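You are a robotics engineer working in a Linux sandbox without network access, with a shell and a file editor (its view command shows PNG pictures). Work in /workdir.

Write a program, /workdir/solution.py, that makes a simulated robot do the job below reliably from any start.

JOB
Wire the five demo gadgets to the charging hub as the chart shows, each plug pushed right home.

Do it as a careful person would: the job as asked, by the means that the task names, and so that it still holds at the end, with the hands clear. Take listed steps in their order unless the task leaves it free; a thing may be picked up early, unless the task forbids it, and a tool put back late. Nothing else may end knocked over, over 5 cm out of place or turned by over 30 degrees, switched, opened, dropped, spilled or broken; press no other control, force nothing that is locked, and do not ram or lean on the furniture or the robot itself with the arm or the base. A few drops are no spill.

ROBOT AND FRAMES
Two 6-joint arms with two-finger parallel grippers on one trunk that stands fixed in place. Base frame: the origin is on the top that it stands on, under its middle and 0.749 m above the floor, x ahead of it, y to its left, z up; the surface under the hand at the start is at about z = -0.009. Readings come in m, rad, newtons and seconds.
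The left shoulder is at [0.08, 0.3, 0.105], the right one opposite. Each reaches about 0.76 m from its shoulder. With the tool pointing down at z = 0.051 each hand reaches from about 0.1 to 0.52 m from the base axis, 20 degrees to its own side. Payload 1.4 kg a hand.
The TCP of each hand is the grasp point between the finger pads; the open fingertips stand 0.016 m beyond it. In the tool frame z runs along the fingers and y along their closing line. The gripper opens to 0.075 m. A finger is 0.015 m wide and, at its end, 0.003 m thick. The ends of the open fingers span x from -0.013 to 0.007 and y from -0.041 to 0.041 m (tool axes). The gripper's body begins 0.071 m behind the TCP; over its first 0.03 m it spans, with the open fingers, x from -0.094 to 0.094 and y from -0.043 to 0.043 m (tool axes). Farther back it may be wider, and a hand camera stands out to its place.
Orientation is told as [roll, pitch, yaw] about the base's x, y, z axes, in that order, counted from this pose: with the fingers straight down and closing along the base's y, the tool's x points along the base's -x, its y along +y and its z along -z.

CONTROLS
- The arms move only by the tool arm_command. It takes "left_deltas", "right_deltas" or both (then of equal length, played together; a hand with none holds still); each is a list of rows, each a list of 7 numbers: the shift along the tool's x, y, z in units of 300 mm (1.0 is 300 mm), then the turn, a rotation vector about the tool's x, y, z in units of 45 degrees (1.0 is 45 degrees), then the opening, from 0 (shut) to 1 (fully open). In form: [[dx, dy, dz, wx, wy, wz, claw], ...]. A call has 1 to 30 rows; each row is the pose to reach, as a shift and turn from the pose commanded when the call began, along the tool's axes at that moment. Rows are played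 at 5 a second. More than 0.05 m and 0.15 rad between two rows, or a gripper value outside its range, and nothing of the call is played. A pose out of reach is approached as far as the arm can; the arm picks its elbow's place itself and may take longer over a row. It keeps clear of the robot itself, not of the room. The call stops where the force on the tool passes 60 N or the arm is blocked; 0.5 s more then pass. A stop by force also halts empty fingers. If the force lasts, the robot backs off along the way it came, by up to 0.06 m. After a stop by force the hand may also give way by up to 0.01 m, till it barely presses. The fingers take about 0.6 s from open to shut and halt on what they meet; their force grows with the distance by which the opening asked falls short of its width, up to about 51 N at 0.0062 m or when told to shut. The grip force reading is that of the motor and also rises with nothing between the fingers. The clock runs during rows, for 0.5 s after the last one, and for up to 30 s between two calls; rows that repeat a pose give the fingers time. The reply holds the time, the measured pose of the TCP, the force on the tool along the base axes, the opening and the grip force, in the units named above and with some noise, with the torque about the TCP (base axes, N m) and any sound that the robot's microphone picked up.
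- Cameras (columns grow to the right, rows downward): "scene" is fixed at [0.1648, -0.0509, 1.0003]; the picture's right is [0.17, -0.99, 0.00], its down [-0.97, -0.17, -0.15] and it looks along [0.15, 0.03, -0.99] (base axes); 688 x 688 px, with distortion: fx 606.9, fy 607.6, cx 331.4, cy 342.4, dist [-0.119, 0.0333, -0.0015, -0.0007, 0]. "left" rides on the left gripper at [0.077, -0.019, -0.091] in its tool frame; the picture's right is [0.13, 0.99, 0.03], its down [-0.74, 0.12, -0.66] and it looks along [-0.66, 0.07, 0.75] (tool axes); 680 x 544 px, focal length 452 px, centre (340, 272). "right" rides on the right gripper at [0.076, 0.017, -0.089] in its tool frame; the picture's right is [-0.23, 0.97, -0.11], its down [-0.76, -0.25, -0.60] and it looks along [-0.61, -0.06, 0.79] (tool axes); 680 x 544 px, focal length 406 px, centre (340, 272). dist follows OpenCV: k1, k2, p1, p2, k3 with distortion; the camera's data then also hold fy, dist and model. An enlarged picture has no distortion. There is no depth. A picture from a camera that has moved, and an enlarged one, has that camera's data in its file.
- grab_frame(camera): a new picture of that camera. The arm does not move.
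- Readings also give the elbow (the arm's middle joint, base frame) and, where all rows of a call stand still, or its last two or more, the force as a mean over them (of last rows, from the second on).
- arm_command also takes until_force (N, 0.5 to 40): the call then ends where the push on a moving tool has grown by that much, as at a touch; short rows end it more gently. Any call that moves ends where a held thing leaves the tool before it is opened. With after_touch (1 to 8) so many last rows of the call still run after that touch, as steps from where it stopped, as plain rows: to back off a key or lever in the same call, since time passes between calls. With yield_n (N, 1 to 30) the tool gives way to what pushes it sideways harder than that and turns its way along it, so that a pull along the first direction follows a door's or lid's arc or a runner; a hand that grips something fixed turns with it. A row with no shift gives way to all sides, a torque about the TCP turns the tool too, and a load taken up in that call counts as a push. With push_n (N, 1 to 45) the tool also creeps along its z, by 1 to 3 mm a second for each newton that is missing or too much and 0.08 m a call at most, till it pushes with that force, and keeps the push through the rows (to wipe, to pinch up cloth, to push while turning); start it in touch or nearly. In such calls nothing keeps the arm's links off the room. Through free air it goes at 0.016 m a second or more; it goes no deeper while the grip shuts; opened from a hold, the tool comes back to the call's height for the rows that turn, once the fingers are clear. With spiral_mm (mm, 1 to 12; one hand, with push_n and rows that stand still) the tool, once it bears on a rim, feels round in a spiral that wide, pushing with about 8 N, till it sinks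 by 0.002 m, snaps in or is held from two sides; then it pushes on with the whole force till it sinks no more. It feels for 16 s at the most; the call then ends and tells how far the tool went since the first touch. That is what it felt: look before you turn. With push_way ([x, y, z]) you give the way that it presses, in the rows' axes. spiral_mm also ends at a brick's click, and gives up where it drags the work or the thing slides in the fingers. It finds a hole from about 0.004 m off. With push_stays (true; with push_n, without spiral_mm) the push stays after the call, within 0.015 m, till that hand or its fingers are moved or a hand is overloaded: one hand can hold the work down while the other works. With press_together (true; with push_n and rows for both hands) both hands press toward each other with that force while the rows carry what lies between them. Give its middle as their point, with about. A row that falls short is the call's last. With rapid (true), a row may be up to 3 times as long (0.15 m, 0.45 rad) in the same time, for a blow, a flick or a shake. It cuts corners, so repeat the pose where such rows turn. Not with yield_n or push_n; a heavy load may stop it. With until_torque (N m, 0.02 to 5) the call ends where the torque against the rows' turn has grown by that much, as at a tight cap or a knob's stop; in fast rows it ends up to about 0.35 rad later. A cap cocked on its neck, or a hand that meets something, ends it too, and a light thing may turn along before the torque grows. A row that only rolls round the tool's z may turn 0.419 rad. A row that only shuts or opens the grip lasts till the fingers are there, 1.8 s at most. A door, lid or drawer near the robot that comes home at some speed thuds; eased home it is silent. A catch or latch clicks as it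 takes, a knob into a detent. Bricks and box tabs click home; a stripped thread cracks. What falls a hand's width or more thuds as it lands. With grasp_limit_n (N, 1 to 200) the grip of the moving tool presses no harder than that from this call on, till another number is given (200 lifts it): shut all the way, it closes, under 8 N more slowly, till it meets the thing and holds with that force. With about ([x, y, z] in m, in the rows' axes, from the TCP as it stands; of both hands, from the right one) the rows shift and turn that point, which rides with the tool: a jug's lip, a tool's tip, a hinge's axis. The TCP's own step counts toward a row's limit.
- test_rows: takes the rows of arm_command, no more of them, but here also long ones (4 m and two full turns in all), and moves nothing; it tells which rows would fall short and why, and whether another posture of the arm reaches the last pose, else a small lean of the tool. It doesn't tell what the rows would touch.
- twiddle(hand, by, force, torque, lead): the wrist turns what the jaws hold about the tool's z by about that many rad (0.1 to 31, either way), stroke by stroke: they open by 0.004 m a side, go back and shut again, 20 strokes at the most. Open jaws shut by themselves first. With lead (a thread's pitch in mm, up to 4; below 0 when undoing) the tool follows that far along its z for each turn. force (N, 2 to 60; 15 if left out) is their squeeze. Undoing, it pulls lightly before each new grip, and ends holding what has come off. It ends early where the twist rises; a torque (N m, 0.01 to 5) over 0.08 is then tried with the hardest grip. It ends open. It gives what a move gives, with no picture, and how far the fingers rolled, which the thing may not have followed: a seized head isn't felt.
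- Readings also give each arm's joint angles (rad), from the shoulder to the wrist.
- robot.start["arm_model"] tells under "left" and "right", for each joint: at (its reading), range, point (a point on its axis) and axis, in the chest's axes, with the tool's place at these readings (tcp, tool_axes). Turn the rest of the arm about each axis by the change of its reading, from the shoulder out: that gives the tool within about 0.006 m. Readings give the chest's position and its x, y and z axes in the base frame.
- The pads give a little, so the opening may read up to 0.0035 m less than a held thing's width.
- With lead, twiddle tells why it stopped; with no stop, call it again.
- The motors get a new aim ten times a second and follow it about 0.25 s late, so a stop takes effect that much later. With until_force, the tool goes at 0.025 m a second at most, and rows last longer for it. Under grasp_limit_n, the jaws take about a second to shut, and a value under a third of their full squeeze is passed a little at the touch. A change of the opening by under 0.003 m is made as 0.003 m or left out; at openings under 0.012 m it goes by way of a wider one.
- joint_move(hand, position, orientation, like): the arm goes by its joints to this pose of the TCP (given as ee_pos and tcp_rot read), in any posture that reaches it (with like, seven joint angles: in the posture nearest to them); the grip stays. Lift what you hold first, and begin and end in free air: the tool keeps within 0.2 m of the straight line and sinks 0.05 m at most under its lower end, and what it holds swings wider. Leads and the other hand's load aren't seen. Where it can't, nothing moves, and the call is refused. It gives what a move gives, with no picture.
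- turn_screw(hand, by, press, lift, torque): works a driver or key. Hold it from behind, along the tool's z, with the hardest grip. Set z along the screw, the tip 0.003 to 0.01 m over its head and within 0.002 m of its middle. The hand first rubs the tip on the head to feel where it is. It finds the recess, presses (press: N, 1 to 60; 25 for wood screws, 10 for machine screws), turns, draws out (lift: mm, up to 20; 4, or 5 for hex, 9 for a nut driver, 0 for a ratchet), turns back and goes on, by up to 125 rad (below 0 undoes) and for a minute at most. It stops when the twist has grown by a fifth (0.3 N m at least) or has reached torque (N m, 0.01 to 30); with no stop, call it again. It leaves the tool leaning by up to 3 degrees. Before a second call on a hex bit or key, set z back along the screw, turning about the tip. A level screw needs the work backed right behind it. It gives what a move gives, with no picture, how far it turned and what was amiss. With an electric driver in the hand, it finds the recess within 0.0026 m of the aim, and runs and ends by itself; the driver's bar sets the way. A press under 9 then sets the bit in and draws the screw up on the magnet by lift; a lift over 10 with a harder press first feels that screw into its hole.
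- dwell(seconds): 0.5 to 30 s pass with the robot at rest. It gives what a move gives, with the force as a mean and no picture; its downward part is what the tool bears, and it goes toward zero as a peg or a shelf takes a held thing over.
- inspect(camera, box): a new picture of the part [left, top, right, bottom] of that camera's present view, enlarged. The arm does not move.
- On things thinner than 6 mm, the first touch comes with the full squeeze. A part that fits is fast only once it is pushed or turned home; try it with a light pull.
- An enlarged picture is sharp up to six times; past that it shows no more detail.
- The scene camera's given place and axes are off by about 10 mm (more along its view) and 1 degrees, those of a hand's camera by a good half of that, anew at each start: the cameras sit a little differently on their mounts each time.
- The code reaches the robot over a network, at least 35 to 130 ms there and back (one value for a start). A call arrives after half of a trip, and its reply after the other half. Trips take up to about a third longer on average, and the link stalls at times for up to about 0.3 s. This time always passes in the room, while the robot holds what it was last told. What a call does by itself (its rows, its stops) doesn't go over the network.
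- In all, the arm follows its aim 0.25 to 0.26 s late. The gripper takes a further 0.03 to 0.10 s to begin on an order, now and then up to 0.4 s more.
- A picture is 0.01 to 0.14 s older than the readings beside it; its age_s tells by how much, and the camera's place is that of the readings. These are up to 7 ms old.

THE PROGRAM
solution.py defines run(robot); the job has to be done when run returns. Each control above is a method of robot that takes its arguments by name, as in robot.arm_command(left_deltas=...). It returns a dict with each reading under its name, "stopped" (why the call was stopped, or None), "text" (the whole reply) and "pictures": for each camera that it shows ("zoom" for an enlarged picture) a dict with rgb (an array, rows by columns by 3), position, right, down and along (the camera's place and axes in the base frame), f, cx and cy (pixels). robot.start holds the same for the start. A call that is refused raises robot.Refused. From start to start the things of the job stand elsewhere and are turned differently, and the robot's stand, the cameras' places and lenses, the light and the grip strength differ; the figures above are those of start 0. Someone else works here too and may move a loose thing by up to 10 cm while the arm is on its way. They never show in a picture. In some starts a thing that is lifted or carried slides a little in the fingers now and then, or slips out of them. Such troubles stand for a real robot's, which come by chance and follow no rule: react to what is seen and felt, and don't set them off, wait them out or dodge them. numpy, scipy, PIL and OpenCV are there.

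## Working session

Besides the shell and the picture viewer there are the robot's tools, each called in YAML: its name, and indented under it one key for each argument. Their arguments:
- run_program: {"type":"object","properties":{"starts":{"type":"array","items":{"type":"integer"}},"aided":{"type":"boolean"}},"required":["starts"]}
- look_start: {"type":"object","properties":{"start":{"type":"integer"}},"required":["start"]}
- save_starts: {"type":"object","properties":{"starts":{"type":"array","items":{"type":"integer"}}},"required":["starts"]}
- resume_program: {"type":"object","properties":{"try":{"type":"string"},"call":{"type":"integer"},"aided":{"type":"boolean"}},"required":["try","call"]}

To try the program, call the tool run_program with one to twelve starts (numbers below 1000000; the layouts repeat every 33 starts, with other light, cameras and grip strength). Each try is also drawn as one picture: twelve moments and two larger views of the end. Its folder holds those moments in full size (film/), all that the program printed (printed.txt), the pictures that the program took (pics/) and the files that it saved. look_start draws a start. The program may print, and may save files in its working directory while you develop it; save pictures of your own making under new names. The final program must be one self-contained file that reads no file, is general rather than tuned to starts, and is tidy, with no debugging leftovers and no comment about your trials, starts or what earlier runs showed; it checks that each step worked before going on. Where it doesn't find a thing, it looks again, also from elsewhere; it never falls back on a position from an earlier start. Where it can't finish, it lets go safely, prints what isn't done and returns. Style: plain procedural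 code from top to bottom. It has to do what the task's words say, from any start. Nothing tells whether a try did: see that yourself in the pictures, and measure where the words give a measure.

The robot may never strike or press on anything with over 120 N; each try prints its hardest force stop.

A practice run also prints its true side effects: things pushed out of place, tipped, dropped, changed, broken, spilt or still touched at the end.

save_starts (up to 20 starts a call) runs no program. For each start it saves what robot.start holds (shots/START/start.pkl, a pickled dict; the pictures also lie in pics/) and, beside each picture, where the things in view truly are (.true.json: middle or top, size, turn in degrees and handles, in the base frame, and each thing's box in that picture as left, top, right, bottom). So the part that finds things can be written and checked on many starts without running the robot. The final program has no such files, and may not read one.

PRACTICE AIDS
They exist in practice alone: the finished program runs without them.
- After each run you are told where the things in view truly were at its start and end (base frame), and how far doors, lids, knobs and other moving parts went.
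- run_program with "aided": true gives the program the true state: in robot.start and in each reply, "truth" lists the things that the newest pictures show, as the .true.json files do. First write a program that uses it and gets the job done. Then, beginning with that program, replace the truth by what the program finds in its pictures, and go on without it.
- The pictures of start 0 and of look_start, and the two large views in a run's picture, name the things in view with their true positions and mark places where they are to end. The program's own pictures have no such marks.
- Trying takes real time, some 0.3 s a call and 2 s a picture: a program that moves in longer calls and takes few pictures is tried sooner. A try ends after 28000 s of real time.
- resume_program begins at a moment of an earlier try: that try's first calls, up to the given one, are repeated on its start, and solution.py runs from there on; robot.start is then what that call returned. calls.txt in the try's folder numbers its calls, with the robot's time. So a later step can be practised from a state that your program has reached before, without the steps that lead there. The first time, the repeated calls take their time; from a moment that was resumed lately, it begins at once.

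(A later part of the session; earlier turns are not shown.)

```bash
cd /workdir && cat src/g_chart.py && cat dev/t11.py
```

```text
# ---------------------------------------------------------------- chart and labels

def word_shape(ink):
    """The lettering in a picture of ink strengths, stretched to a fixed size; None if there is none."""
    ink = cv2.normalize(cv2.GaussianBlur(ink, (0, 0), 0.8), None, 0, 255, cv2.NORM_MINMAX).astype(np.uint8)
    labels = cv2.connectedComponents(cv2.threshold(ink, 0, 1, cv2.THRESH_OTSU)[1])[1]
    rim = np.r_[0, labels[0], labels[-1], labels[:, 0], labels[:, -1]]
    letters = ~np.isin(labels, rim) & (np.bincount(labels.ravel())[labels] > 30)
    if letters.sum() < 100:
        return None
    words = cv2.connectedComponents(cv2.dilate(letters.astype(np.uint8), np.ones((1, 27))))[1] * letters
    rows, columns = np.nonzero(words == np.bincount(words[letters]).argmax())
    word = ink[rows.min():rows.max() + 1, columns.min():columns.max() + 1].astype(np.float32)
    word = cv2.GaussianBlur(cv2.resize(word, (160, 20), interpolation=cv2.INTER_AREA), (0, 0), 1.5)
    return unit((word - word.mean()).ravel())


def read_chart(picture, rig, palest):
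    """The hue of each row's lead and the gadget's name beside it, from the top down; None if it isn't all seen."""
    hue, saturation = hue_and_saturation(cv2.GaussianBlur(picture["rgb"], (0, 0), 1))
    count, labels, stats, _ = cv2.connectedComponentsWithStats((saturation > palest).astype(np.uint8))
    eye, bars = (picture["position"] - rig["origin"]) @ rig["axes"], []
    for label in 1 + np.flatnonzero(stats[1:, cv2.CC_STAT_AREA] > 300):
        pixels = np.argwhere(labels == label)[:, ::-1]
        middle = pixels.mean(0)
        _, spread, (way, _) = np.linalg.svd(pixels - middle, full_matrices=False)
        ends = middle + np.outer(np.percentile((pixels - middle) @ way, [0.3, 99.7]), way)
        sight = rays(picture, ends) @ rig["axes"]
        hits = eye + sight * (CHART[0] - eye[0]) / np.maximum(sight[:, :1], 0.01)
        if spread[0] > 12 * spread[1] and np.ptp(hits[:, 1]) > 0.12:
            shade = np.angle(np.exp(1j * DEG * hue[labels == label]).mean()) / DEG
            bars.append((-hits[:, 2].mean(), shade, ends[np.argsort(-hits[:, 1])]))
    if len(bars) < 5:
        return None
    _, hues, ends = zip(*sorted(bars, key=lambda bar: bar[0])[:5])
    drawn = np.array([[x, 80.0 * row] for row in range(5) for x in (0.0, 400.0)])
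    warp = cv2.findHomography(drawn, np.vstack(ends))[0]
    if warp is None or np.abs(cv2.perspectiveTransform(drawn[None], warp) - np.vstack(ends)).max() > 5:
        return None
    names = []
    for row in range(5):
        place = np.dstack(np.meshgrid(np.arange(408.0, 760), np.arange(-42.0, 32) + 80 * row))
        paper = sample(picture["rgb"].mean(2, dtype=np.float32) + 1, cv2.perspectiveTransform(place, warp))
        ink = 1 - (paper + 1) / (cv2.morphologyEx(paper, cv2.MORPH_CLOSE, np.ones((21, 21))) + 1)
        names.append(word_shape(ink) if paper[:, :330].min() > 0 else None)
        picture.setdefault("dbg", []).append(paper)  # DEV
    return None if any(name is None for name in names) else (hues, np.array(names))


def read_label(picture, rig, socket):
    """The name on the coloured label under a gadget's socket."""
    step = 0.25 * MM
    face = grid(socket + rig["axes"] @ LABEL, -UP, np.arange(-0.012, 0.012, step),
                -rig["axes"][:, 1], np.arange(-0.05, 0.05, step))
    _, saturation = hue_and_saturation(picture["rgb"])
    pixels = project(picture, face)
    count, labels, stats, _ = cv2.connectedComponentsWithStats((sample(saturation, pixels) > 0.35).astype(np.uint8))
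    if count < 2 or stats[1:, cv2.CC_STAT_WIDTH].max() * step < 0.06:
        return None
    corners = cv2.convexHull(cv2.findNonZero((labels == 1 + stats[1:, cv2.CC_STAT_WIDTH].argmax()).astype(np.uint8)))
    inside = cv2.erode(cv2.fillConvexPoly(np.zeros(labels.shape, np.uint8), corners, 1), np.ones((7, 7))) > 0
    paleness = sample(picture["rgb"].min(2).astype(np.float32), pixels)
    picture["dbg"] = paleness * inside  # DEV
    return word_shape(np.where(inside, paleness, np.percentile(paleness[inside], 30))) if inside.any() else None
exec(open('/workdir/dev/env.py').read())
import os
N={}
for run in sorted(glob.glob('/workdir/runs/03[12]*')+glob.glob('/workdir/runs/029*')):
    fs=sorted(glob.glob(run+'/*_gadget.pkl'))
    if len(fs)!=6: continue
    for k,f in zip((1,2,0,-1,-2,0),fs):
        pic,r,e=ld(f); c='/tmp/sock_'+f[14:].replace('/','_')
        if not os.path.exists(c): pickle.dump(on_face(r,pic['position'],find_socket(pic,r,'round' if abs(k)==1 else 'small',1,e,0.016)[0],e),open(c,'wb'))
        n=read_label(pic,r,ld(c)); N.setdefault(k,[]).append((np.zeros(3200) if n is None else n,pic.get('dbg'),f))
ims=[]
for k in N:
    m=unit(np.median([x[0] for x in N[k]],0)); s=np.array([x[0]@m for x in N[k]]); print(k,np.sort(s)[:6].round(2))
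    ims+=[N[k][i][1] for i in np.flatnonzero(s<0.8) if N[k][i][1] is not None]
if ims: cv2.imwrite('/tmp/v.png',np.vstack(ims[:6]).astype(np.uint8))
```

```bash
cd /workdir && cat src/a_head.py src/b_arm.py src/c_cam.py src/i_survey.py src/l_run.py
```

```text
"""Wire the demo gadgets to the charging hub as the chart shows."""
import itertools

import cv2
import numpy as np
from scipy import ndimage, optimize
from scipy.spatial.transform import Rotation

MM = 0.001
DEG = np.pi / 180
UP = np.array([0.0, 0.0, 1.0])
FINGERS_DOWN = np.diag([-1.0, 1.0, -1.0])
FULL_OPENING = 0.075
FINGER_HEEL = np.array([6.0, 0.0, 16.0]) * MM      # the fingertips' corner on the camera's side (tool axes)
FINGERTIP = np.array([2.5, 0.0, 13.6]) * MM        # where their outline ends in that camera's view
FINGERTIP_THICKNESS = 2.5 * MM
JOINT_STIFFNESS = np.array([80.0, 80.0, 80.0, 80.0, 10.0, 10.0, 10.0])     # N m / rad
USUAL_LAG = np.array([3.0, 0.0, 2.5]) * MM         # of a hand that moves ahead

# Usual proportions of the plugs and their sockets; the scale of each kind is measured in the grip.
# A plug's sizes: its body's length, width, height and edge radius, and the length of its metal.
PLUG_SIZE = {"large": np.array([26.3, 16.0, 8.07, 2.38, 8.6]) * MM,
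             "small": np.array([27.05, 13.0, 8.25, 2.39, 6.6]) * MM,
             "round": np.array([26.8, 11.0, 10.95, 2.5, 9.1]) * MM}
SOCKET_SIZE = {"large": np.array([13.0, 5.6]) * MM, "small": np.array([9.5, 3.7]) * MM,
               "round": np.array([6.7, 6.7]) * MM}
PORT_PITCH = 0.043
PORT_HEIGHT = 0.019
HUB_HEIGHT = 0.036
GADGET_SOCKET = np.array([0.066, 0.105, 0.065])    # behind the hub's face, from one to the next, over the table
LABEL = np.array([-0.008, 0.0, -0.022])            # a gadget's label, from its socket
CHART = np.array([0.2, 0.0, 0.21])                 # where to look for the chart, from the hub
TABLE_MAP = np.moveaxis(np.mgrid[560:20:-1, 480:-480:-1, 2:3][..., 0], 0, -1) * MM
CARRY_HEIGHT = 0.095
HEEL_BEHIND = {"large": 5.5 * MM, "small": 10 * MM, "round": 7 * MM}       # the middle of a plug's body
PLUGGING_TILTS = {"large": (36, 29, 42), "small": (43,), "round": (40,)}   # degrees, the best first
TILT_AT_TALL_GADGET = np.array([10, 32]) * MM, np.array([50, 40]) * DEG    # by the heel's distance from its face
FIT_REACHES = (5, 4, 3, 2, 1.2, 0.7, 0.5)                                  # mm, round by round
FINGER_PLAY = 0.008
PAD_GIVE = 0.001
SCALE_SPREAD = {"large": 0.03, "small": 0.005, "round": 0.05}
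LEAD_LENGTH = 0.335                                # from plug to plug
CORD_REACH = 0.225
CORD_ROUND_CORNER = 0.33                           # its length, were its bend drawn out to a sharp corner
TRIAL_HEIGHTS = ((0,), (0, 0.9, -0.9), (0, 1.7, -1.7))     # mm over the socket as seen, after each sighting
SWAYS = (0.5, 1, 0.3, -0.5, -1, -0.3, 1, 2, 0.6, -1, -2, -0.6, 0)      # N
PUSHES = (19, 24, 29, 35)                                               # N
MOST_TURNS = 14

# The hand as balls (tool x, y, z and radius), and what it has to keep out of as boxes (lowest and highest corner).
FINGER_BALLS = np.array([[5, 1.5, 15, 2], [-6, 1.5, 15, 2], [3, 3, 2, 3], [-18, 3, 2, 3], [2, 4, -10, 4],
                         [-28, 4, -10, 4], [0, 6, -24, 7], [-40, 6, -24, 7], [-3, 9, -38, 9], [-53, 9, -38, 9],
                         [-6, 13, -58, 13], [-80, 13, -58, 13]]) * MM
HAND_BALLS = np.array([[x, y, -88, 18] for x in (-78, -44, -10) for y in (-28, 28)]
                      + [[30, 0, -100, 18], [60, 0, -105, 18], [-44, 0, -120, 40]]) * MM
STAND_BOXES = [([-0.02, -0.02, -1], [0.02, 0.02, 1]), ([-0.045, -0.045, -1], [0.05, 0.045, 0.04]),    # camera pole
               ([-1, 0.19, -1], [0.105, 0.41, 0.02]), ([-1, 0.25, -1], [0.13, 0.35, 0.15]),           # own base
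               ([-1, -0.41, -1], [0.105, -0.19, 0.02]), ([-1, -1, -1], [0.11, -0.22, 0.45])]          # other arm
RIG_BOXES = [([0.058, -0.27, -1], [1, 0.27, 0.05]), ([0.064, -0.25, -1], [1, 0.25, 0.19]),             # riser, gadgets
             ([0.16, -0.36, -1], [1, 0.36, 1])]                                                        # chart


# ---------------------------------------------------------------- geometry

def turn(vector):
    return Rotation.from_rotvec(vector).as_matrix()


def turn_vector(matrix):
    return Rotation.from_matrix(matrix).as_rotvec()


def wrap(angle):
    return (angle + np.pi) % (2 * np.pi) - np.pi


def unit(vector):
    return vector / np.linalg.norm(vector, axis=-1, keepdims=True)


def attitude(heading, tilt):
    """Tool axes with the fingers closing level and leaning ahead along the heading."""
    return turn(UP * heading) @ turn([0.0, -tilt, 0.0]) @ FINGERS_DOWN


def chain(first, second):
    """Product of two poses, each a place and a rotation."""
    return first[0] + first[1] @ second[0], first[1] @ second[1]


def inverse(pose):
    return -pose[1].T @ pose[0], pose[1].T
# ---------------------------------------------------------------- arms

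def make_arm(robot, name):
    """Link lengths, joint zeros and present state of one arm."""
    model = robot.start["arm_model"][name]
    chest = np.array(robot.start["chest position"])
    point, axis = np.array(model["point"]) + chest, np.array(model["axis"])
    tcp, axes = np.array(model["tcp"]) + chest, np.array(model["tool_axes"]).T
    wrist = point[6] + axis[6] * ((point[5] - point[6]) @ axis[6])
    arm = {
        "robot": robot, "name": name, "side": np.sign(point[0, 1]), "base": point[0] * [1, 1, 0],
        "shoulder": (np.linalg.norm((point[1] - point[0])[:2]), point[1, 2]),
        "links": np.linalg.norm(np.diff([point[1], point[3], point[4], wrist], axis=0), axis=1),
        "wrist": axes.T @ (wrist - tcp), "range": np.array(model["range"]), "zero": np.zeros(7),
        "sign": np.sign([axis[0, 2], -1, 0, -1, -1, axis[5, 0], axis[6, 2]]),
        "opening": FULL_OPENING, "heard": "", "lean": np.eye(3), "leans": [], "camera shift": np.zeros(3),
        "overreach": 0.0,
    }
    arm["zero"] = np.array(model["at"]) - joint_angles(arm, tcp, axes)
    note_readings(arm, robot.start)
    arm["aim"] = arm["p"], arm["R"]
    arm["camera"] = moved(robot.start["pictures"][name], inverse(arm["aim"]))
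    return arm


def note_readings(arm, reply):
    name = arm["name"]
    arm["p"] = np.array(reply[name + "_ee_pos"])
    arm["R"] = Rotation.from_euler("xyz", reply[name + "_tcp_rot"]).as_matrix() @ FINGERS_DOWN
    arm["gap"] = reply[name + "_gripper_width"]
    arm["force"] = np.array(reply[name + "_contact_force"])
    arm["t"] = reply["t"]
    arm["heard"] += " ".join(line for line in reply["text"].splitlines() if line.startswith("heard"))


def joint_angles(arm, p, R):
    """Joint angles for a tool pose, or None beyond the arm's length."""
    w = p + R @ arm["wrist"] - arm["base"]
    yaw = np.arctan2(w[1], w[0])
    c, s = np.cos(yaw), np.sin(yaw)
    L = np.array([[c, s, 0], [-s, c, 0], [0, 0, 1]]) @ R
    side, dip = np.arcsin(np.clip(L[1, 2], -1, 1)), np.arctan2(L[2, 2], L[0, 2])
    upper, fore, link = arm["links"]
    r = np.hypot(w[0], w[1]) - link * np.cos(dip) - arm["shoulder"][0]
    z = w[2] - link * np.sin(dip) - arm["shoulder"][1]
    cosine = (r * r + z * z - upper * upper - fore * fore) / (2 * upper * fore)
    if abs(cosine) > 1:
        return None
    bend = -np.arccos(cosine)
    lift = np.arctan2(z, r) - np.arctan2(fore * np.sin(bend), upper + fore * cosine)
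    ahead = np.array([-np.sin(dip), 0, np.cos(dip)])
    roll = np.arctan2(-ahead @ L[:, 1], -ahead @ L[:, 0])
    return arm["zero"] + arm["sign"] * np.array([yaw, lift, 0, bend, dip - lift - bend, side, roll])


def tool_pose(arm, q):
    yaw, lift, _, bend, nod, side, roll = (q - arm["zero"]) * arm["sign"]
    slopes = np.cumsum([lift, bend, nod])
    dip = slopes[2]
    wrist = [arm["shoulder"][0] + arm["links"] @ np.cos(slopes), 0, arm["shoulder"][1] + arm["links"] @ np.sin(slopes)]
    z = np.array([np.cos(side) * np.cos(dip), np.sin(side), np.cos(side) * np.sin(dip)])
    x = turn(-z * roll) @ [np.sin(dip), 0, -np.cos(dip)]
    R = turn(UP * yaw) @ np.column_stack([x, np.cross(z, x), z])
    return turn(UP * yaw) @ wrist + arm["base"] - R @ arm["wrist"], R


def joint_margin(arm, p, R):
    """Angle left to the nearest joint limit; negative out of reach."""
    q = joint_angles(arm, p, R)
    if q is None:
        return -1.0
    spare = np.minimum(q - arm["range"][:, 0], arm["range"][:, 1] - q)
    return min(spare[arm["sign"] != 0].min(), q[3] - arm["zero"][3] - 0.3)


def as_rows(arm, poses):
    """The arguments that send the arm through these poses."""
    p0, R0 = arm["aim"]
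    rows = [np.r_[R0.T @ (p - p0) / 0.3, turn_vector(R0.T @ R) / (45 * DEG), arm["opening"] / FULL_OPENING].tolist()
            for p, R in poses]
    return {arm["name"] + "_deltas": rows}


def can_follow(arm, poses):
    some = poses[::-(len(poses) // 30 + 1)][::-1]
    return arm["name"] + " hand would fall short" not in arm["robot"].test_rows(**as_rows(arm, some))["text"]


def play(arm, poses, opening=None):
    """Move through the poses. False if the robot stopped short."""
    if opening is not None:
        arm["opening"] = opening
    for first in range(0, len(poses), 30):
        part = poses[first:first + 30]
        try:
            reply = arm["robot"].arm_command(**as_rows(arm, part))
        except arm["robot"].Refused:
            print("STOPPED refused")  # DEV
            return False
        note_readings(arm, reply)
        if reply["stopped"] or "out of reach" in reply["text"]:
            print("STOPPED", [l[l.find("("):][:70] for l in reply["text"].splitlines() if "stopped" in l or "out of reach" in l], mm(arm["p"], 0))  # DEV
            arm["aim"] = arm["p"], arm["R"]
            return False
        arm["aim"] = part[-1]
    return True


def line(start, end, step):
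    """Poses along a straight line, at most one step apart."""
    (p0, R0), (p1, R1) = start, end
    w = turn_vector(R1 @ R0.T)
    count = int(max(np.linalg.norm(p1 - p0) / step, np.linalg.norm(w) / 0.13)) + 1
    return [(p0 + (p1 - p0) * k / count, turn(w * k / count) @ R0) for k in range(1, count + 1)]


def move(arm, p, R=None, step=0.03, opening=None):
    return play(arm, line(arm["aim"], (p, arm["aim"][1] if R is None else R), step), opening)


def swing(arm, start, end, step):
    """Poses of a long move: the wrist turns joint by joint, the tool keeps as straight as the joints allow."""
    q0, q1 = joint_angles(arm, *start), joint_angles(arm, *end)
    if q0 is None or q1 is None:
        return line(start, end, step)
    parts = np.linspace(0, 1, 241)[1:]
    arc = [tool_pose(arm, q0 + (q1 - q0) * t) for t in parts]
    least = min(joint_margin(arm, *start), joint_margin(arm, *end), 0.06) - 0.02
    for straight in (1.0, 0.7, 0.4, 0.0):
        path = [(p + straight * (start[0] + (end[0] - start[0]) * t - p), R) for t, (p, R) in zip(parts, arc)]
        if all(joint_margin(arm, *pose) > least for pose in path[::12]):
            break
    poses = [start]
    for pose, (p, R) in zip(path, path[1:]):
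        if np.linalg.norm(p - poses[-1][0]) > step or np.linalg.norm(R - poses[-1][1]) > 0.195:
            poses.append(pose)
    return poses[1:] + [end]


# ---------------------------------------------------------------- pictures

def project(picture, points):
    """Pixel places of base-frame points."""
    v = np.asarray(points, float) - picture["position"]
    depth = np.maximum(v @ picture["along"], 1e-3)
    x, y = v @ picture["right"] / depth, v @ picture["down"] / depth
    if "dist" in picture:
        k1, k2, p1, p2, k3 = picture["dist"]
        r = x * x + y * y
        s = 1 + r * (k1 + r * (k2 + r * k3))
        x, y = x * s + 2 * p1 * x * y + p2 * (r + 2 * x * x), y * s + p1 * (r + 2 * y * y) + 2 * p2 * x * y
    return np.stack([picture["cx"] + picture["f"] * x, picture["cy"] + picture.get("fy", picture["f"]) * y], -1)


def rays(picture, pixels):
    """Directions through the pixels of a picture without distortion."""
    xy = (np.asarray(pixels, float) - [picture["cx"], picture["cy"]]) / picture["f"]
    return unit(picture["along"] + xy[..., :1] * picture["right"] + xy[..., 1:] * picture["down"])


def sample(image, pixels):
    pixels = pixels.astype(np.float32)
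    return cv2.remap(image, pixels[..., 0], pixels[..., 1], cv2.INTER_LINEAR)


def grid(origin, row_axis, rows, column_axis, columns):
    """Points of a plane, laid out as the pixels of a picture."""
    return origin + rows[:, None, None] * row_axis + columns[None, :, None] * column_axis


def camera_axes(picture):
    return np.column_stack([picture["right"], picture["down"], picture["along"]])


def moved(picture, pose):
    """The picture with its camera carried along by a pose."""
    position, axes = chain(pose, (picture["position"], camera_axes(picture)))
    return dict(picture, position=position, right=axes[:, 0], down=axes[:, 1], along=axes[:, 2])


def enlarge(robot, camera, view, centre, zoom):
    size = np.array(view["rgb"].shape[1::-1])
    corner = np.clip(centre - size / zoom / 2, 0, size - size / zoom)
    box = np.round(np.r_[corner, corner + size / zoom]).astype(int)
    return robot.inspect(camera=camera, box=box.tolist())["pictures"]["zoom"]


def look(arm, target=None, zoom=1):
    """A picture from the hand, with the hand's pose (p, R) and its camera's place both corrected."""
    robot, name, mount = arm["robot"], arm["name"], arm["camera"]
    correction = arm["lean"] @ arm["camera shift"], arm["lean"]
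    if target is None:
        picture = robot.grab_frame(camera=name)["pictures"][name]
    else:
        view = moved(mount, chain((arm["p"], arm["R"]), correction))
        picture = enlarge(robot, name, view, project(view, target), zoom)
    tool = chain((picture["position"], camera_axes(picture)), inverse((mount["position"], camera_axes(mount))))
    picture = moved(moved(picture, inverse(tool)), chain(tool, correction))
    return dict(picture, p=tool[0], R=tool[1] @ arm["lean"], gap=arm["gap"])


def take_tiles(robot, camera, view, points, pixel_size):
    """Enlarged pictures that together cover the points at about that size of pixel."""
    size = np.array(view["rgb"].shape[1::-1])
    points = points.reshape(-1, 3)
    zoom = np.clip(np.median((points - view["position"]) @ view["along"]) / view["f"] / pixel_size, 1.05, 6)
    left = project(view, points)
    left = left[((left > 0) & (left < size)).all(1)]
    span, tiles = 0.94 * size / zoom, []
    while len(left):
        top = left[:, 1].min()
        centre = np.array([left[left[:, 1] < top + span[1], 0].min(), top]) + span / 2
        tiles.append(enlarge(robot, camera, view, centre, zoom))
        left = left[(np.abs(left - centre) > span / 2 + 0.01).any(1)]
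    return tiles


def mosaic(tiles, points):
    """Colours at a grid of points, from tiles brought to one exposure; 0 where none shows them."""
    image = np.zeros(points.shape, np.float32)
    covered = np.zeros(points.shape[:2], bool)
    for tile in tiles:
        pixels = project(tile, points)
        inside = ((pixels > 1) & (pixels < np.array(tile["rgb"].shape[1::-1]) - 2)).all(-1)
        part = sample(tile["rgb"].astype(np.float32), pixels)
        if (inside & covered).sum() > 200:
            part *= image[inside & covered].mean(0) / part[inside & covered].mean(0)
        image[inside & ~covered] = part[inside & ~covered]
        covered |= inside
    return image


# ---------------------------------------------------------------- taking stock

def calibrate_hand(world, arm):
    """Find where the fingertips really are in the hand camera's view."""
    pictures = []
    for x, y in ((0.19, 0.14), (0.19, 0.08), (0.22, 0.18), (0.16, 0.12), (0.15, 0.06), (0.2, 0.22)):
        travel(world, arm, (np.array([x, y * arm["side"], 0.11]), attitude(-90 * DEG * arm["side"], 5 * DEG)), 0.04)
        pictures.append(look(arm, place_of(arm, FINGER_HEEL), 1.8))
        dump("fingers", pictures[-1])  # DEV
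        shift = fingertip_offset(pictures[-2:], arm["gap"]) if len(pictures) > 1 else None
        if shift is not None:
            arm["camera shift"] = shift
            return True
    return False


def take_lean(arm, rig):
    """Correct the hand's attitude by the rig's edges, and return the picture of them."""
    arm["lean"] = np.eye(3)
    picture = look(arm)
    arm["leans"].append(picture["R"].T @ lean_of_hand(picture, rig))
    arm["lean"] = turn(np.median(arm["leans"], 0))
    rotation = picture["R"] @ arm["lean"] @ picture["R"].T
    print("  lean", dg(picture["R"] @ arm["leans"][-1]), dg(turn_vector(rotation)))  # DEV
    return moved(picture, (picture["p"] - rotation @ picture["p"], rotation))


def face_rig(world, arm, place, tilt):
    """Go to about this place in the rig's frame, looking into the sockets."""
    rig = world["rig"]
    for aside in np.arange(0, 0.2, 0.01) * arm["side"]:
        pose = chain((rig["origin"], rig["axes"]), (np.add(place, [0, aside, 0]), attitude(-aside / 0.25, tilt)))
        if joint_margin(arm, *pose) > 0.15:
            break
    travel(world, arm, pose, 0.04)


def inspect_gadget(arm, rig, expected):
    """Place and kind of the socket near the expected place, and the name under it; None if there is none."""
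    picture = look(arm, expected - 0.012 * UP, 2.8)
    found = {kind: find_socket(picture, rig, kind, 1, expected, 0.016) for kind in ("small", "round")}
    kind = max(found, key=lambda kind: found[kind][1])
    socket = on_face(rig, picture["position"], found[kind][0], expected)
    name = read_label(picture, rig, socket)
    print("  gadget", kind, [round(float(found[k][1]), 2) for k in found], mm((found[kind][0] - expected) @ rig["axes"][:, 0]), mm((socket - expected) @ rig["axes"])[1:], name is not None)  # DEV
    dump("gadget", (picture, rig, expected))  # DEV
    if found[kind][1] < 0.65 or name is None:
        return None
    scale = np.linalg.norm(socket - picture["position"]) / np.linalg.norm(found[kind][0] - picture["position"])
    return {"socket": socket, "kind": kind, "scale": scale, "name": name}


def survey(world, arm, attempt):
    """Find the hub as this arm reckons places, and the three gadgets on its side."""
    rig, side = world["rig"], int(arm["side"])
    face_rig(world, arm, [-0.085 + 0.01 * attempt, (0.04 + 0.02 * attempt) * side, 0.105], 33 * DEG)
    port, score = find_ports(take_lean(arm, rig), rig)
    print("ports", arm["name"], mm((port - UP * PORT_HEIGHT - rig["origin"]) @ rig["axes"]), round(score, 2))  # DEV
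    if score < 0.5:
        return False
    face_rig(world, arm, [-0.07, (GADGET_SOCKET[1] - 0.015 * attempt) * side, 0.125], 48 * DEG)
    take_lean(arm, rig)
    for miscount in (0, 1, -1):
        origin = port + rig["axes"] @ [0, miscount * rig["pitch"], -PORT_HEIGHT]
        for k in (side, 2 * side, 0):
            gadget = inspect_gadget(arm, rig, origin + rig["axes"] @ (GADGET_SOCKET * [1, k, 1]))
            if gadget is None:
                break
            world["gadgets"][k] = dict(gadget, socket=(gadget["socket"] - origin) @ rig["axes"])
        else:
            arm["origin"] = origin
            return True
    return False


def chart_pictures(world):
    """One picture of the chart after another: from above, then from the hands."""
    rig, view = world["rig"], world["view"]
    middle = rig["origin"] + rig["axes"] @ CHART
    for zoom in (1.4, 1.05):
        yield enlarge(world["robot"], "scene", view, project(view, middle), zoom)
    for x, aside, tilt in ((0.25, -0.04, 68), (0.22, -0.08, 60), (0.2, 0, 75), (0.2, -0.04, 52)):
        for arm in world["arms"]:
            p = np.array([x, 0.16 * arm["side"], 0.3])
            travel(world, arm, (p, attitude(heading_of(middle + [0, aside, 0] - p), tilt * DEG)), FULL_OPENING)
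            picture = look(arm)
            print("chart by hand", arm["name"])  # DEV
            park(world, arm)
            yield picture


def find_chart(world):
    """The hue of each row's lead, and the gadget whose label bears the name beside it; None if it can't be read."""
    gadgets, likeness = list(world["gadgets"].values()), -1
    for picture in chart_pictures(world):
        for chart in filter(None, (read_chart(picture, world["rig"], palest) for palest in (0.3, 0.4, 0.5, 0.22))):
            likeness = np.maximum(likeness, chart[1] @ np.array([gadget["name"] for gadget in gadgets]).T)
            rows, chosen = optimize.linear_sum_assignment(-likeness)
            print("names", np.round(chart[0]), [list(world["gadgets"])[k] for k in chosen], np.round(likeness[rows, chosen], 2), round(np.sort(likeness.ravel())[-6], 2))  # DEV
            if np.sort(likeness[rows, chosen])[1] > 0.55:
                return chart[0], [gadgets[k] for k in chosen]
    return None


def list_jobs(rig, gadgets):
    """One job for each plug: its lead, the kind of plug and its socket in the rig's frame."""
    jobs = []
    for row, gadget in enumerate(gadgets):
        port = np.array([0, (2 - row) * rig["pitch"], PORT_HEIGHT])
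        for end, kind, socket in (("hub", "large", port), ("gadget", gadget["kind"], gadget["socket"])):
            jobs.append({"name": f"the {end} end of lead {row + 1}", "lead": row, "kind": kind,
                         "socket": socket, "plug": None, "done": False, "turns": 0, "misses": []})
    return jobs


def take_stock(world):
    """Find the hub, the gadgets and what the chart asks for. Returns what could not be found, if anything."""
    for arm in world["arms"]:
        move(arm, np.array([0.25, arm["p"][1], 0.17]), attitude(0, 15 * DEG))
        park(world, arm)
    for pixel_size in (0.7 * MM, 0.5 * MM):
        tiles = take_tiles(world["robot"], "scene", world["view"], TABLE_MAP[60:480:10, 150:-150:10], pixel_size)
        rig = find_hub(tiles)
        if rig:
            break
    else:
        return "the hub"
    world["rig"] = rig
    print("rig", mm(rig["origin"]), dg(rig["heading"]), mm(rig["pitch"], 2))  # DEV
    note_scale(world, "large", rig["pitch"] / PORT_PITCH, 0.008)
    for arm in world["arms"]:
        if not calibrate_hand(world, arm):
            return f"the {arm['name']} hand's fingertips"
        if not any(survey(world, arm, attempt) for attempt in range(4)):
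            return "the sockets"
        park(world, arm)
    for gadget in world["gadgets"].values():
        note_scale(world, gadget["kind"], gadget["scale"], 0.025)
    chart = find_chart(world)
    if chart is None:
        return "the chart"
    world["hues"] = lead_hues(tiles, rig, chart[0])
    world["shift"] = np.mean([arm["origin"] for arm in world["arms"]], 0) - rig["origin"]
    rig["origin"] = rig["origin"] + world["shift"]
    world["table"] = rig["origin"][2]
    world["jobs"] = list_jobs(rig, chart[1])
    return None
# ---------------------------------------------------------------- the job

def wire_up(world):
    """Plug in one plug after another, looking at the table anew before each step."""
    while True:
        look_from_above(world)
        pending = [job for job in world["jobs"] if not job["done"] and job["turns"] < MOST_TURNS
                   and (its_turn(world, job) or hemmed_in(world, job))]
        if not pending:
            return
        for job in sorted(pending, key=lambda job: awkwardness(world, job)):
            if not job["plug"] or (not job["plug"]["score"] and job["turns"] % 3 == 2):
                print("LOOK WITH HANDS")  # DEV
                look_with_hands(world)
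            step = job["plug"] and plan_step(world, job)
            if step:
                break
            print("NO PLAN", job["name"])  # DEV
        report(world, job, step, pending)  # DEV
        job["turns"] += 1 if step else 3
        if step:
            carry_out(world, job, step)
        print("RESULT", job["name"], job["done"])  # DEV


def run(robot):
    world = {"robot": robot, "arms": [make_arm(robot, name) for name in ("left", "right")],
             "view": robot.start["pictures"]["scene"], "table": 0.0, "scale": dict.fromkeys(PLUG_SIZE, 1.0),
             "scale weight": {kind: spread ** -2 for kind, spread in SCALE_SPREAD.items()}, "gadgets": {}, "jobs": []}
    missing = take_stock(world)
    if missing:
        print(f"Nothing is wired: could not find {missing}.")
    else:
        wire_up(world)
    for arm in world["arms"]:
        park(world, arm)
    for job in world["jobs"]:
        if not job["done"]:
            print(f"Not plugged in: {job['name']}.")
```

```bash
cd /workdir && cat src/j_plan.py
```

```text
# ---------------------------------------------------------------- keeping track of the plugs

def plug_size(world, kind):
    return PLUG_SIZE[kind] * world["scale"][kind]


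def note_scale(world, kind, scale, spread):
    """Weigh a new measure of a kind of plug's scale against what is known of it."""
    world["scale weight"][kind] += spread ** -2
    world["scale"][kind] += (scale - world["scale"][kind]) * spread ** -2 / world["scale weight"][kind]


def socket_place(world, job):
    return world["rig"]["origin"] + world["rig"]["axes"] @ job["socket"]


def in_rig(world, points):
    return (points - world["rig"]["origin"]) @ world["rig"]["axes"]


def other_end(world, job):
    return next(other for other in world["jobs"] if other["lead"] == job["lead"] and other is not job)


def note_failure(job, way):
    job["misses"].append((job["plug"]["centre"], way))


def failures(job, centre, way=None):
    """How often the job's plug, lying here, has failed in this way or in any."""
    return sum(way in (tried, None) and np.linalg.norm(place - centre) < 0.025 for place, tried in job["misses"])


def lying(world, centre, heading):
    return np.r_[centre[:2], world["table"] + 0.004], turn(UP * heading)


def heading_of(way):
    return np.arctan2(way[1], way[0])


def doubt(world, job, plug):
    """How ill this plug, or None for a hidden one, suits the job."""
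    if plug is None:
        return 2.6
    if job["done"]:
        return np.linalg.norm((plug["centre"] - socket_place(world, job))[:2]) / 0.012 - 1
    misfit = abs(plug["width"] - plug_size(world, job["kind"])[1]) / 0.005
    strayed = np.linalg.norm(plug["centre"] - job["plug"]["centre"]) / 0.15 if job["plug"] else 0
    misfit = min(misfit, 0.7) * np.interp(plug["score"], [1.35, 1.6], [0.2, 1])
    return misfit + min(strayed, 0.25) + 2.5 * (1.75 - plug["score"]) + 0.9 * failures(job, plug["centre"], "not there")


def pair_doubt(world, ends, pair):
    """The doubt of a lead's two plugs, less for each whose cord is seen to run to the other."""
    joined = sum(np.linalg.norm(a["cord"][-1] - b["centre"]) < 0.02 for a, b in (pair, pair[::-1]) if a and b)
    return doubt(world, ends[0], pair[0]) + doubt(world, ends[1], pair[1]) - 0.4 * joined


def note_plugs(world, layers, eye):
    """Add the plugs in these table maps to those seen of each lead, and give each job its own.

    A plug that can't be seen is taken to lie where its cord goes out of sight.
    """
    for lead, (plugs, own) in enumerate(zip(world["plugs"], layers)):
        known = [plug for plug in plugs if plug["score"] > 1.4]
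        plugs += [new for new in find_plugs(own, np.clip(layers.sum(0) - own, 0, 1), eye)[:4]
                  if all(np.linalg.norm(new["centre"] - plug["centre"]) > 0.08 for plug in known)]
        ends = [job for job in world["jobs"] if job["lead"] == lead]
        pairs = [(a, b) for a in plugs + [None] for b in plugs + [None]
                 if not a or not b or np.linalg.norm(a["centre"] - b["centre"]) > 0.025]
        pair = min(pairs, key=lambda pair: pair_doubt(world, ends, pair))
        for job, plug, other in zip(ends, pair, pair[::-1]):
            if not plug and other and len(other["cord"]) > 15:
                cord = other["cord"][::-1]
                plug = {"centre": cord[0], "heading": heading_of(cord[0] - cord[3]), "width": 0, "cord": cord[4:], "score": 0}
            job["plug"] = plug


def seated_share(world, job, tiles):
    """How much of a plug's body shows, from above, at the job's socket."""
    area = patch(socket_place(world, job), world["rig"]["heading"], np.arange(-80, 41), np.arange(-60, 61))
    mask = colour_masks(mosaic(tiles, area), [world["hues"][job["lead"]]])[0]
    return cv2.blur(mask, (8, 22))[60:74, 52:69].max()


def look_from_above(world):
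    """Find the leads and their plugs as they lie now, and check those that are plugged in."""
    for arm in world["arms"]:
        park(world, arm)
    rig, shift = world["rig"], world["shift"] * [1, 1, 0]
    area = TABLE_MAP[::10, 30:-30:10]
    area = area[in_rig(world, area)[..., 0] < 0.1]
    tiles = take_tiles(world["robot"], "scene", world["view"], area - shift, 0.8 * MM)
    tiles = [moved(tile, (shift, np.eye(3))) for tile in tiles]
    popped = any("pop" in arm["heard"] for arm in world["arms"])
    for job in world["jobs"]:
        if job["done"] and seated_share(world, job, tiles) < 0.8: print("SEAT", job["name"], seated_share(world, job, tiles), popped)  # DEV
        job["done"] = job["done"] and seated_share(world, job, tiles) > (0.6 if popped else 0.3)
    for arm in world["arms"]:
        arm["heard"] = ""
    world["layers"], world["plugs"] = lead_layers(tiles, rig, world["hues"]), [[] for _ in world["hues"]]
    note_plugs(world, world["layers"], tiles[0]["position"])
    dump("table", dict({k: v for k, v in world.items() if k not in ("robot", "arms", "view", "layers")}, tiles=tiles, truth=dict(world["robot"].truth)))  # DEV


def look_with_hands(world):
    """Search the table with the hands' cameras, for plugs that can't be seen from above."""
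    for arm in world["arms"]:
        for x, y, heading in ((0.3, 0.33, 0), (0.3, 0.1, 50), (0.14, 0.08, 80), (0.25, -0.02, 70)):
            pose = np.array([x, y * arm["side"], 0.15]), attitude(-heading * DEG * arm["side"], 5 * DEG)
            if joint_margin(arm, *pose) > 0.05 and clearance(world, arm, [pose], FULL_OPENING)[0] > 0.02:
                travel(world, arm, pose, FULL_OPENING)
                picture = look(arm)
                note_plugs(world, lead_layers([picture], world["rig"], world["hues"]), picture["position"])
        park(world, arm)


# ---------------------------------------------------------------- choosing the next step

def clutter(world, job, pose, behind, ahead, aside):
    """Share of the table round a place that other leads cover; the distances are in mm."""
    area = patch(pose[0], heading_of(pose[1][:, 0]), np.arange(-behind, ahead + 1, 2), np.arange(-aside, aside + 1, 2))
    return sum(read_map(layer, area).mean() for lead, layer in enumerate(world["layers"]) if lead != job["lead"])


def lies_under(world, job, lead):
    """Whether that lead lies across the job's cord."""
    cord = job["plug"]["cord"]
    points = np.linspace(cord[:-1], cord[1:], 5, endpoint=False).reshape(-1, 3)
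    across = np.tile(np.cross(UP, np.diff(cord, axis=0)), (5, 1)) * 0.3
    own = np.max([read_map(world["layers"][job["lead"]], points + side * across) for side in (-1, 0, 1)], 0)
    return np.sum((own < 0.5) & (read_map(world["layers"][lead], points) > 0.5)) > 1


def its_turn(world, job):
    """A lead's hub end goes in first, unless it has to be drawn far out, gadget end ahead."""
    other = other_end(world, job)
    if other["done"] or other["turns"] >= MOST_TURNS:
        return True
    hub, gadget = (job, other) if job["kind"] == "large" else (other, job)
    if hub["plug"] and gadget["plug"] and abs(gadget["socket"][1]) > 3.5 * PORT_PITCH:
        ahead = in_rig(world, gadget["plug"]["centre"]) - in_rig(world, hub["plug"]["centre"])
        return job is (gadget if ahead[1] * gadget["socket"][1] > 0 else hub)
    return job is hub


def finished_leads(world):
    return {job["lead"] for job in world["jobs"] if job["done"] and other_end(world, job)["done"]}


def span(world, lead):
    """How far right and left a lead's two sockets are."""
    return sorted(job["socket"][1] for job in world["jobs"] if job["lead"] == lead)


def link_cost(world, lead, other):
    """Two leads that hang linked pull at each other the more, the farther apart their sockets are."""
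    (low, high), (other_low, other_high) = span(world, lead), span(world, other)
    return 0.7 + max(other_low - high, low - other_high, 0) / 0.04


def fence_cost(world, job, point):
    """The cost of lifting the job's plug from here through the loops of finished leads."""
    behind = patch(point, world["rig"]["heading"], np.arange(-140, 0), [-8, 0, 8])
    return sum(link_cost(world, job["lead"], lead) for lead in finished_leads(world)
               if np.median(read_map(world["layers"][lead], behind).max(0)) > 0.5)


def hemmed_in(world, job):
    """Whether the plug lies in a loop, or so near the sockets that leads plugged in there would bury it."""
    if not job["plug"] or job["turns"] > 3:
        return False
    u, v, _ = in_rig(world, job["plug"]["centre"])
    return (u > -0.055 and abs(v) < 0.28) or fence_cost(world, job, job["plug"]["centre"]) > 1


def awkwardness(world, job):
    """Low for a plug that can be taken now without linking two leads, burying one or hanging a cord over a free port."""
    plug, other = job["plug"], other_end(world, job)
    if plug is None:
        return 20 + job["turns"]
    if not its_turn(world, job):
        return -3.2
    cost = 8 * clutter(world, job, lying(world, plug["centre"], plug["heading"]), 24, 16, 10) - other["done"]
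    cost += -1.5 if 0 < job["turns"] < 4 else 0.3 * job["turns"]
    low, high = span(world, job["lead"])
    for end in world["jobs"]:
        if end["lead"] == job["lead"] or end["lead"] in finished_leads(world):
            continue
        if end["kind"] == "large" and lies_under(world, job, end["lead"]):
            cost += link_cost(world, job["lead"], end["lead"])
        if end["kind"] == "large" and job["kind"] != "large" and not end["done"]:
            cost += np.interp(end["socket"][1], [low - 0.07, low, high, high + 0.01], [0, 1.5, 1.5, 0])
            cost += 2 * (abs(end["socket"][1] - job["socket"][1]) < 0.025)
    u, v, _ = in_rig(world, plug["cord"]).T
    cost += np.interp(np.min(np.maximum(np.abs(v) - 0.12, 0) - u), [-0.01, 0.01, 0.2], [-1.5, 0, 2])
    loose = [in_rig(world, end["plug"]["centre"]) for end in (job, other) if end["plug"] and not end["done"]]
    return cost - 1.5 * any(u > -0.1 and abs(v) < 0.13 for u, v, _ in loose) - 3 * hemmed_in(world, job)


def grip_pose(kind, tilt, reverse=False):
    """The hand's pose on a plug, in the plug's frame."""
    R = attitude(np.pi * reverse, tilt)
    return np.array([HEEL_BEHIND[kind] * (2 * reverse - 1), 0, -PLUG_SIZE[kind][2] / 2]) - R @ FINGER_HEEL, R


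def hover_pose(pose):
    """From here the hand's camera sees what the hand is about to take."""
    return pose[0] + 0.045 * UP, pose[1] @ turn([0, 10 * DEG, 0])


def strain(world, arm, pose):
    """How near a grasp comes to the joints' limits and to obstacles; infinite if it can't be made."""
    poses = [pose, hover_pose(pose), raised(pose), raised(hover_pose(pose))]
    margin = min(joint_margin(arm, *each) for each in poses)
    if margin < 0.1:
        return np.inf
    room = np.min(clearance(world, arm, poses, 0.022) - [0.002, 0.008, 0.015, 0.015])
    return np.inf if room < 0 else 3 * max(0.35 - margin, 0) + 80 * max(0.012 - room, 0)


def plugging_grips(world, job):
    """The arms and grips that can bring the job's plug to its socket, each with a cost."""
    rig, grips = world["rig"], []
    for arm in world["arms"]:
        for rank, tilt in enumerate(PLUGGING_TILTS[job["kind"]]):
            grip = grip_pose(job["kind"], tilt * DEG)
            poses = [chain((socket_place(world, job) + rig["axes"] @ offset, rig["axes"]), grip)
                     for offset in ([0.02, 0, 0.02], [-0.06, -0.03 * arm["side"], 0.02])]
            margin = min(joint_margin(arm, *pose) for pose in poses + [raised(poses[1])])
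            grips.append((margin, 0.3 * (rank > 0) + 3 * max(0.45 - margin, 0), arm, grip))
    least = min(0.2, max(grip[0] for grip in grips))
    return [grip[1:] for grip in grips if grip[0] >= least]


def cord_reaches(world, job, point, used):
    """Whether the cord, less this much of it, reaches from its other end to the point."""
    other = other_end(world, job)
    anchor = socket_place(world, other) - 0.05 * world["rig"]["axes"][:, 0]
    return not other["done"] or np.linalg.norm(point - anchor) < CORD_REACH - used


def cord_pull(world, job, centre):
    """The heading to which its stiff cord turns a plug that is laid here, and a cost for slack or twist in the cord."""
    rig, plug, other = world["rig"], job["plug"], other_end(world, job)
    if not other["done"]:
        way = centre - plug["cord"][:21][-1]
        return heading_of(way), 8 * max(0.11 - np.linalg.norm(way), 0)
    tail = socket_place(world, other) - 0.035 * rig["axes"][:, 0]
    (u, v, _), side = (centre - tail) @ rig["axes"], (plug["centre"] - tail) @ rig["axes"][:, 1]
    corner = (CORD_ROUND_CORNER ** 2 - u * u - v * v) / (2 * (CORD_ROUND_CORNER + u))
    twist = 20 * min(abs(side), 0.06) * (side * v < 0)
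    return rig["heading"] + np.arctan2(v, u + corner), 6 * max(0.16 - np.hypot(u, v), 0) + twist


def laying_places(world, job):
    """Poses in which the plug could be laid down for a better grip, each with a cost, the cheapest first."""
    rig, plug, places = world["rig"], job["plug"], []
    for centre in patch(rig["origin"], rig["heading"], np.arange(-75, -230, -25), np.arange(-275, 276, 25)).reshape(-1, 3):
        natural, cost = cord_pull(world, job, centre)
        cost += 3 * np.linalg.norm(centre - plug["centre"]) + 0.4 * failures(job, centre) + fence_cost(world, job, centre)
        cost += 1.5 * max(abs(wrap(natural - plug["heading"])) - 1.7, 0)
        for heading in rig["heading"] + np.arange(-120, 121, 20) * DEG:
            pose, bend = lying(world, centre, heading), abs(wrap(heading - natural))
            if centre[0] > 0.13 and bend < 1.4 and cord_reaches(world, job, pose[0] - 0.035 * pose[1][:, 0], 0.025):
                crowded = 15 * clutter(world, job, pose, 30, 26, 20) + 3 * clutter(world, job, pose, 130, -30, 16)
                places.append((cost + crowded + 1.2 * max(bend - 0.25, 0), pose))
    places.sort(key=lambda place: place[0])
    grips = plugging_grips(world, job)
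    limit = 0.8 + min(cost for cost, _, _ in grips)

    def handy(p, R):
        return any(all(cost + strain(world, arm, chain((p, R @ turn(UP * off)), grip)) < limit for off in (-0.3, 0.3))
                   for cost, arm, grip in grips)

    if not its_turn(world, job):
        return [(cost, pose) for cost, pose in places if in_rig(world, pose[0])[0] < -0.09]
    chosen = list(itertools.islice((place for place in places if handy(*place[1])), 120))
    return chosen + [(3 + cost, pose) for cost, pose in places[::3] if np.linalg.norm(pose[0] - plug["centre"]) > 0.06]


def tugging_places(world, job, spot, length):
    """Poses to which the cord, held so far from the plug, could be drawn to free it; with costs, the cheapest first."""
    centre, places = job["plug"]["centre"], []
    for angle, distance in itertools.product(np.arange(-80, 81, 20) * DEG, (0.04, 0.07, 0.11, 0.16)):
        heading = heading_of(centre - spot[0]) + angle
        landing, end = (lying(world, centre - far * turn(UP * heading)[:, 0], heading) for far in (distance, distance + length))
        u, v, _ = in_rig(world, landing[0])
        astray = max(u + 0.08, 0) + max(0.15 - landing[0][0], 0) + max(abs(v) - 0.22, 0)
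        if end[0][0] > 0.08 and abs(in_rig(world, end[0])[1]) < 0.3 and cord_reaches(world, job, end[0], length - 0.03):
            cost = 0.3 * abs(angle) + 2 * distance + 20 * astray + 12 * clutter(world, job, landing, 40, 20, 16)
            places.append((cost + 1.5 * fence_cost(world, job, landing[0]), (end[0], spot[1])))
    return sorted(places, key=lambda place: place[0])


def laying_pose(world, arm, places, grip):
    """The first of the places that the hand reaches with this grip: its cost and the hand's pose."""
    poses = ((cost, chain(place, grip)) for cost, place in places)
    return next((choice for choice in poses if strain(world, arm, choice[1]) < 0.7), (np.inf, None))


def holds_on(world, job):
    """Where the lead can be gripped to move the job's plug: each a cost, the action, the spot and how far off it is."""
    other, cord = other_end(world, job), job["plug"]["cord"]
    for end, cost, action, length in ((job, 0, "shift", 0), (other, 1.5, "drag", LEAD_LENGTH)):
        if not end["done"] and end["plug"] and end["plug"]["score"]:
            pose = lying(world, end["plug"]["centre"], end["plug"]["heading"])
            yield cost + 25 * clutter(world, job, pose, 24, 16, 9) + fence_cost(world, job, pose[0]), action, pose, length
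    for k in range(3, min(len(cord) - 2, 55), 3):
        spot = lying(world, cord[k], heading_of(cord[k - 2] - cord[k + 2]))
        if read_map(world["layers"][job["lead"]], cord[k - 1:k + 2]).mean() > 0.4:
            cost = 1.3 + 0.03 * k + 15 * clutter(world, job, spot, 10, 10, 9) + fence_cost(world, job, spot[0])
            yield cost + 30 * max(0.13 - spot[0][0], 0), "tug", spot, 0.02 + 0.005 * k


def ways_to_take(world, job):
    """Each way to take the job's plug: its cost, the action, the arm, the grip, where it grips and how far down the cord."""
    plug, kind = job["plug"], job["kind"]
    rolled = failures(job, plug["centre"], "rolled") > 0 or plug["width"] < 0.8 * plug_size(world, kind)[1]
    for cost, action, (p, R), length in holds_on(world, job):
        if action == "shift" and its_turn(world, job):
            for extra, arm, grip in plugging_grips(world, job):
                yield cost + extra + 2.5 * rolled, "plug in", arm, grip, (p, R), 0
        for tilt, reverse, roll in itertools.product((0, 20, 38), (False, True), (0, 12, -12, 21, -21)):
            extra = 1 + 0.1 * reverse + 0.006 * tilt + 0.03 * abs(roll) * (1 + (action == "tug"))
            extra += 2 * (tilt > 20 and (action == "tug" or (action == "shift" and rolled)))
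            for arm in world["arms"]:
                yield cost + extra, action, arm, grip_pose(kind, tilt * DEG, reverse), (p, R @ turn([roll * DEG, 0, 0])), length


def plan_step(world, job):
    """The best way to take the plug: straight to its socket, or to a better place by its body or its cord."""
    best, places = {"cost": np.inf}, {}
    for cost, action, arm, grip, spot, length in sorted(ways_to_take(world, job), key=lambda way: way[0]):
        if cost >= best["cost"]:
            break
        step, poses = {"action": action, "arm": arm, "grip": grip, "spot": spot}, [chain(spot, grip)]
        cost += strain(world, arm, poses[0]) + 0.8 * failures(job, job["plug"]["centre"], action + arm["name"])
        if action != "plug in" and cost < best["cost"]:
            if length not in places:
                places[length] = tugging_places(world, job, spot, length) if length else laying_places(world, job)
            extra, step["lay"] = laying_pose(world, arm, places[length], grip)
            cost, poses, step["places"] = cost + 0.6 * extra, poses + [step["lay"]], places[length]
        if cost < best["cost"] and all(within_reach(world, arm, pose) for pose in poses):
            best = dict(step, cost=cost)
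    return best if best["cost"] < np.inf else None
```

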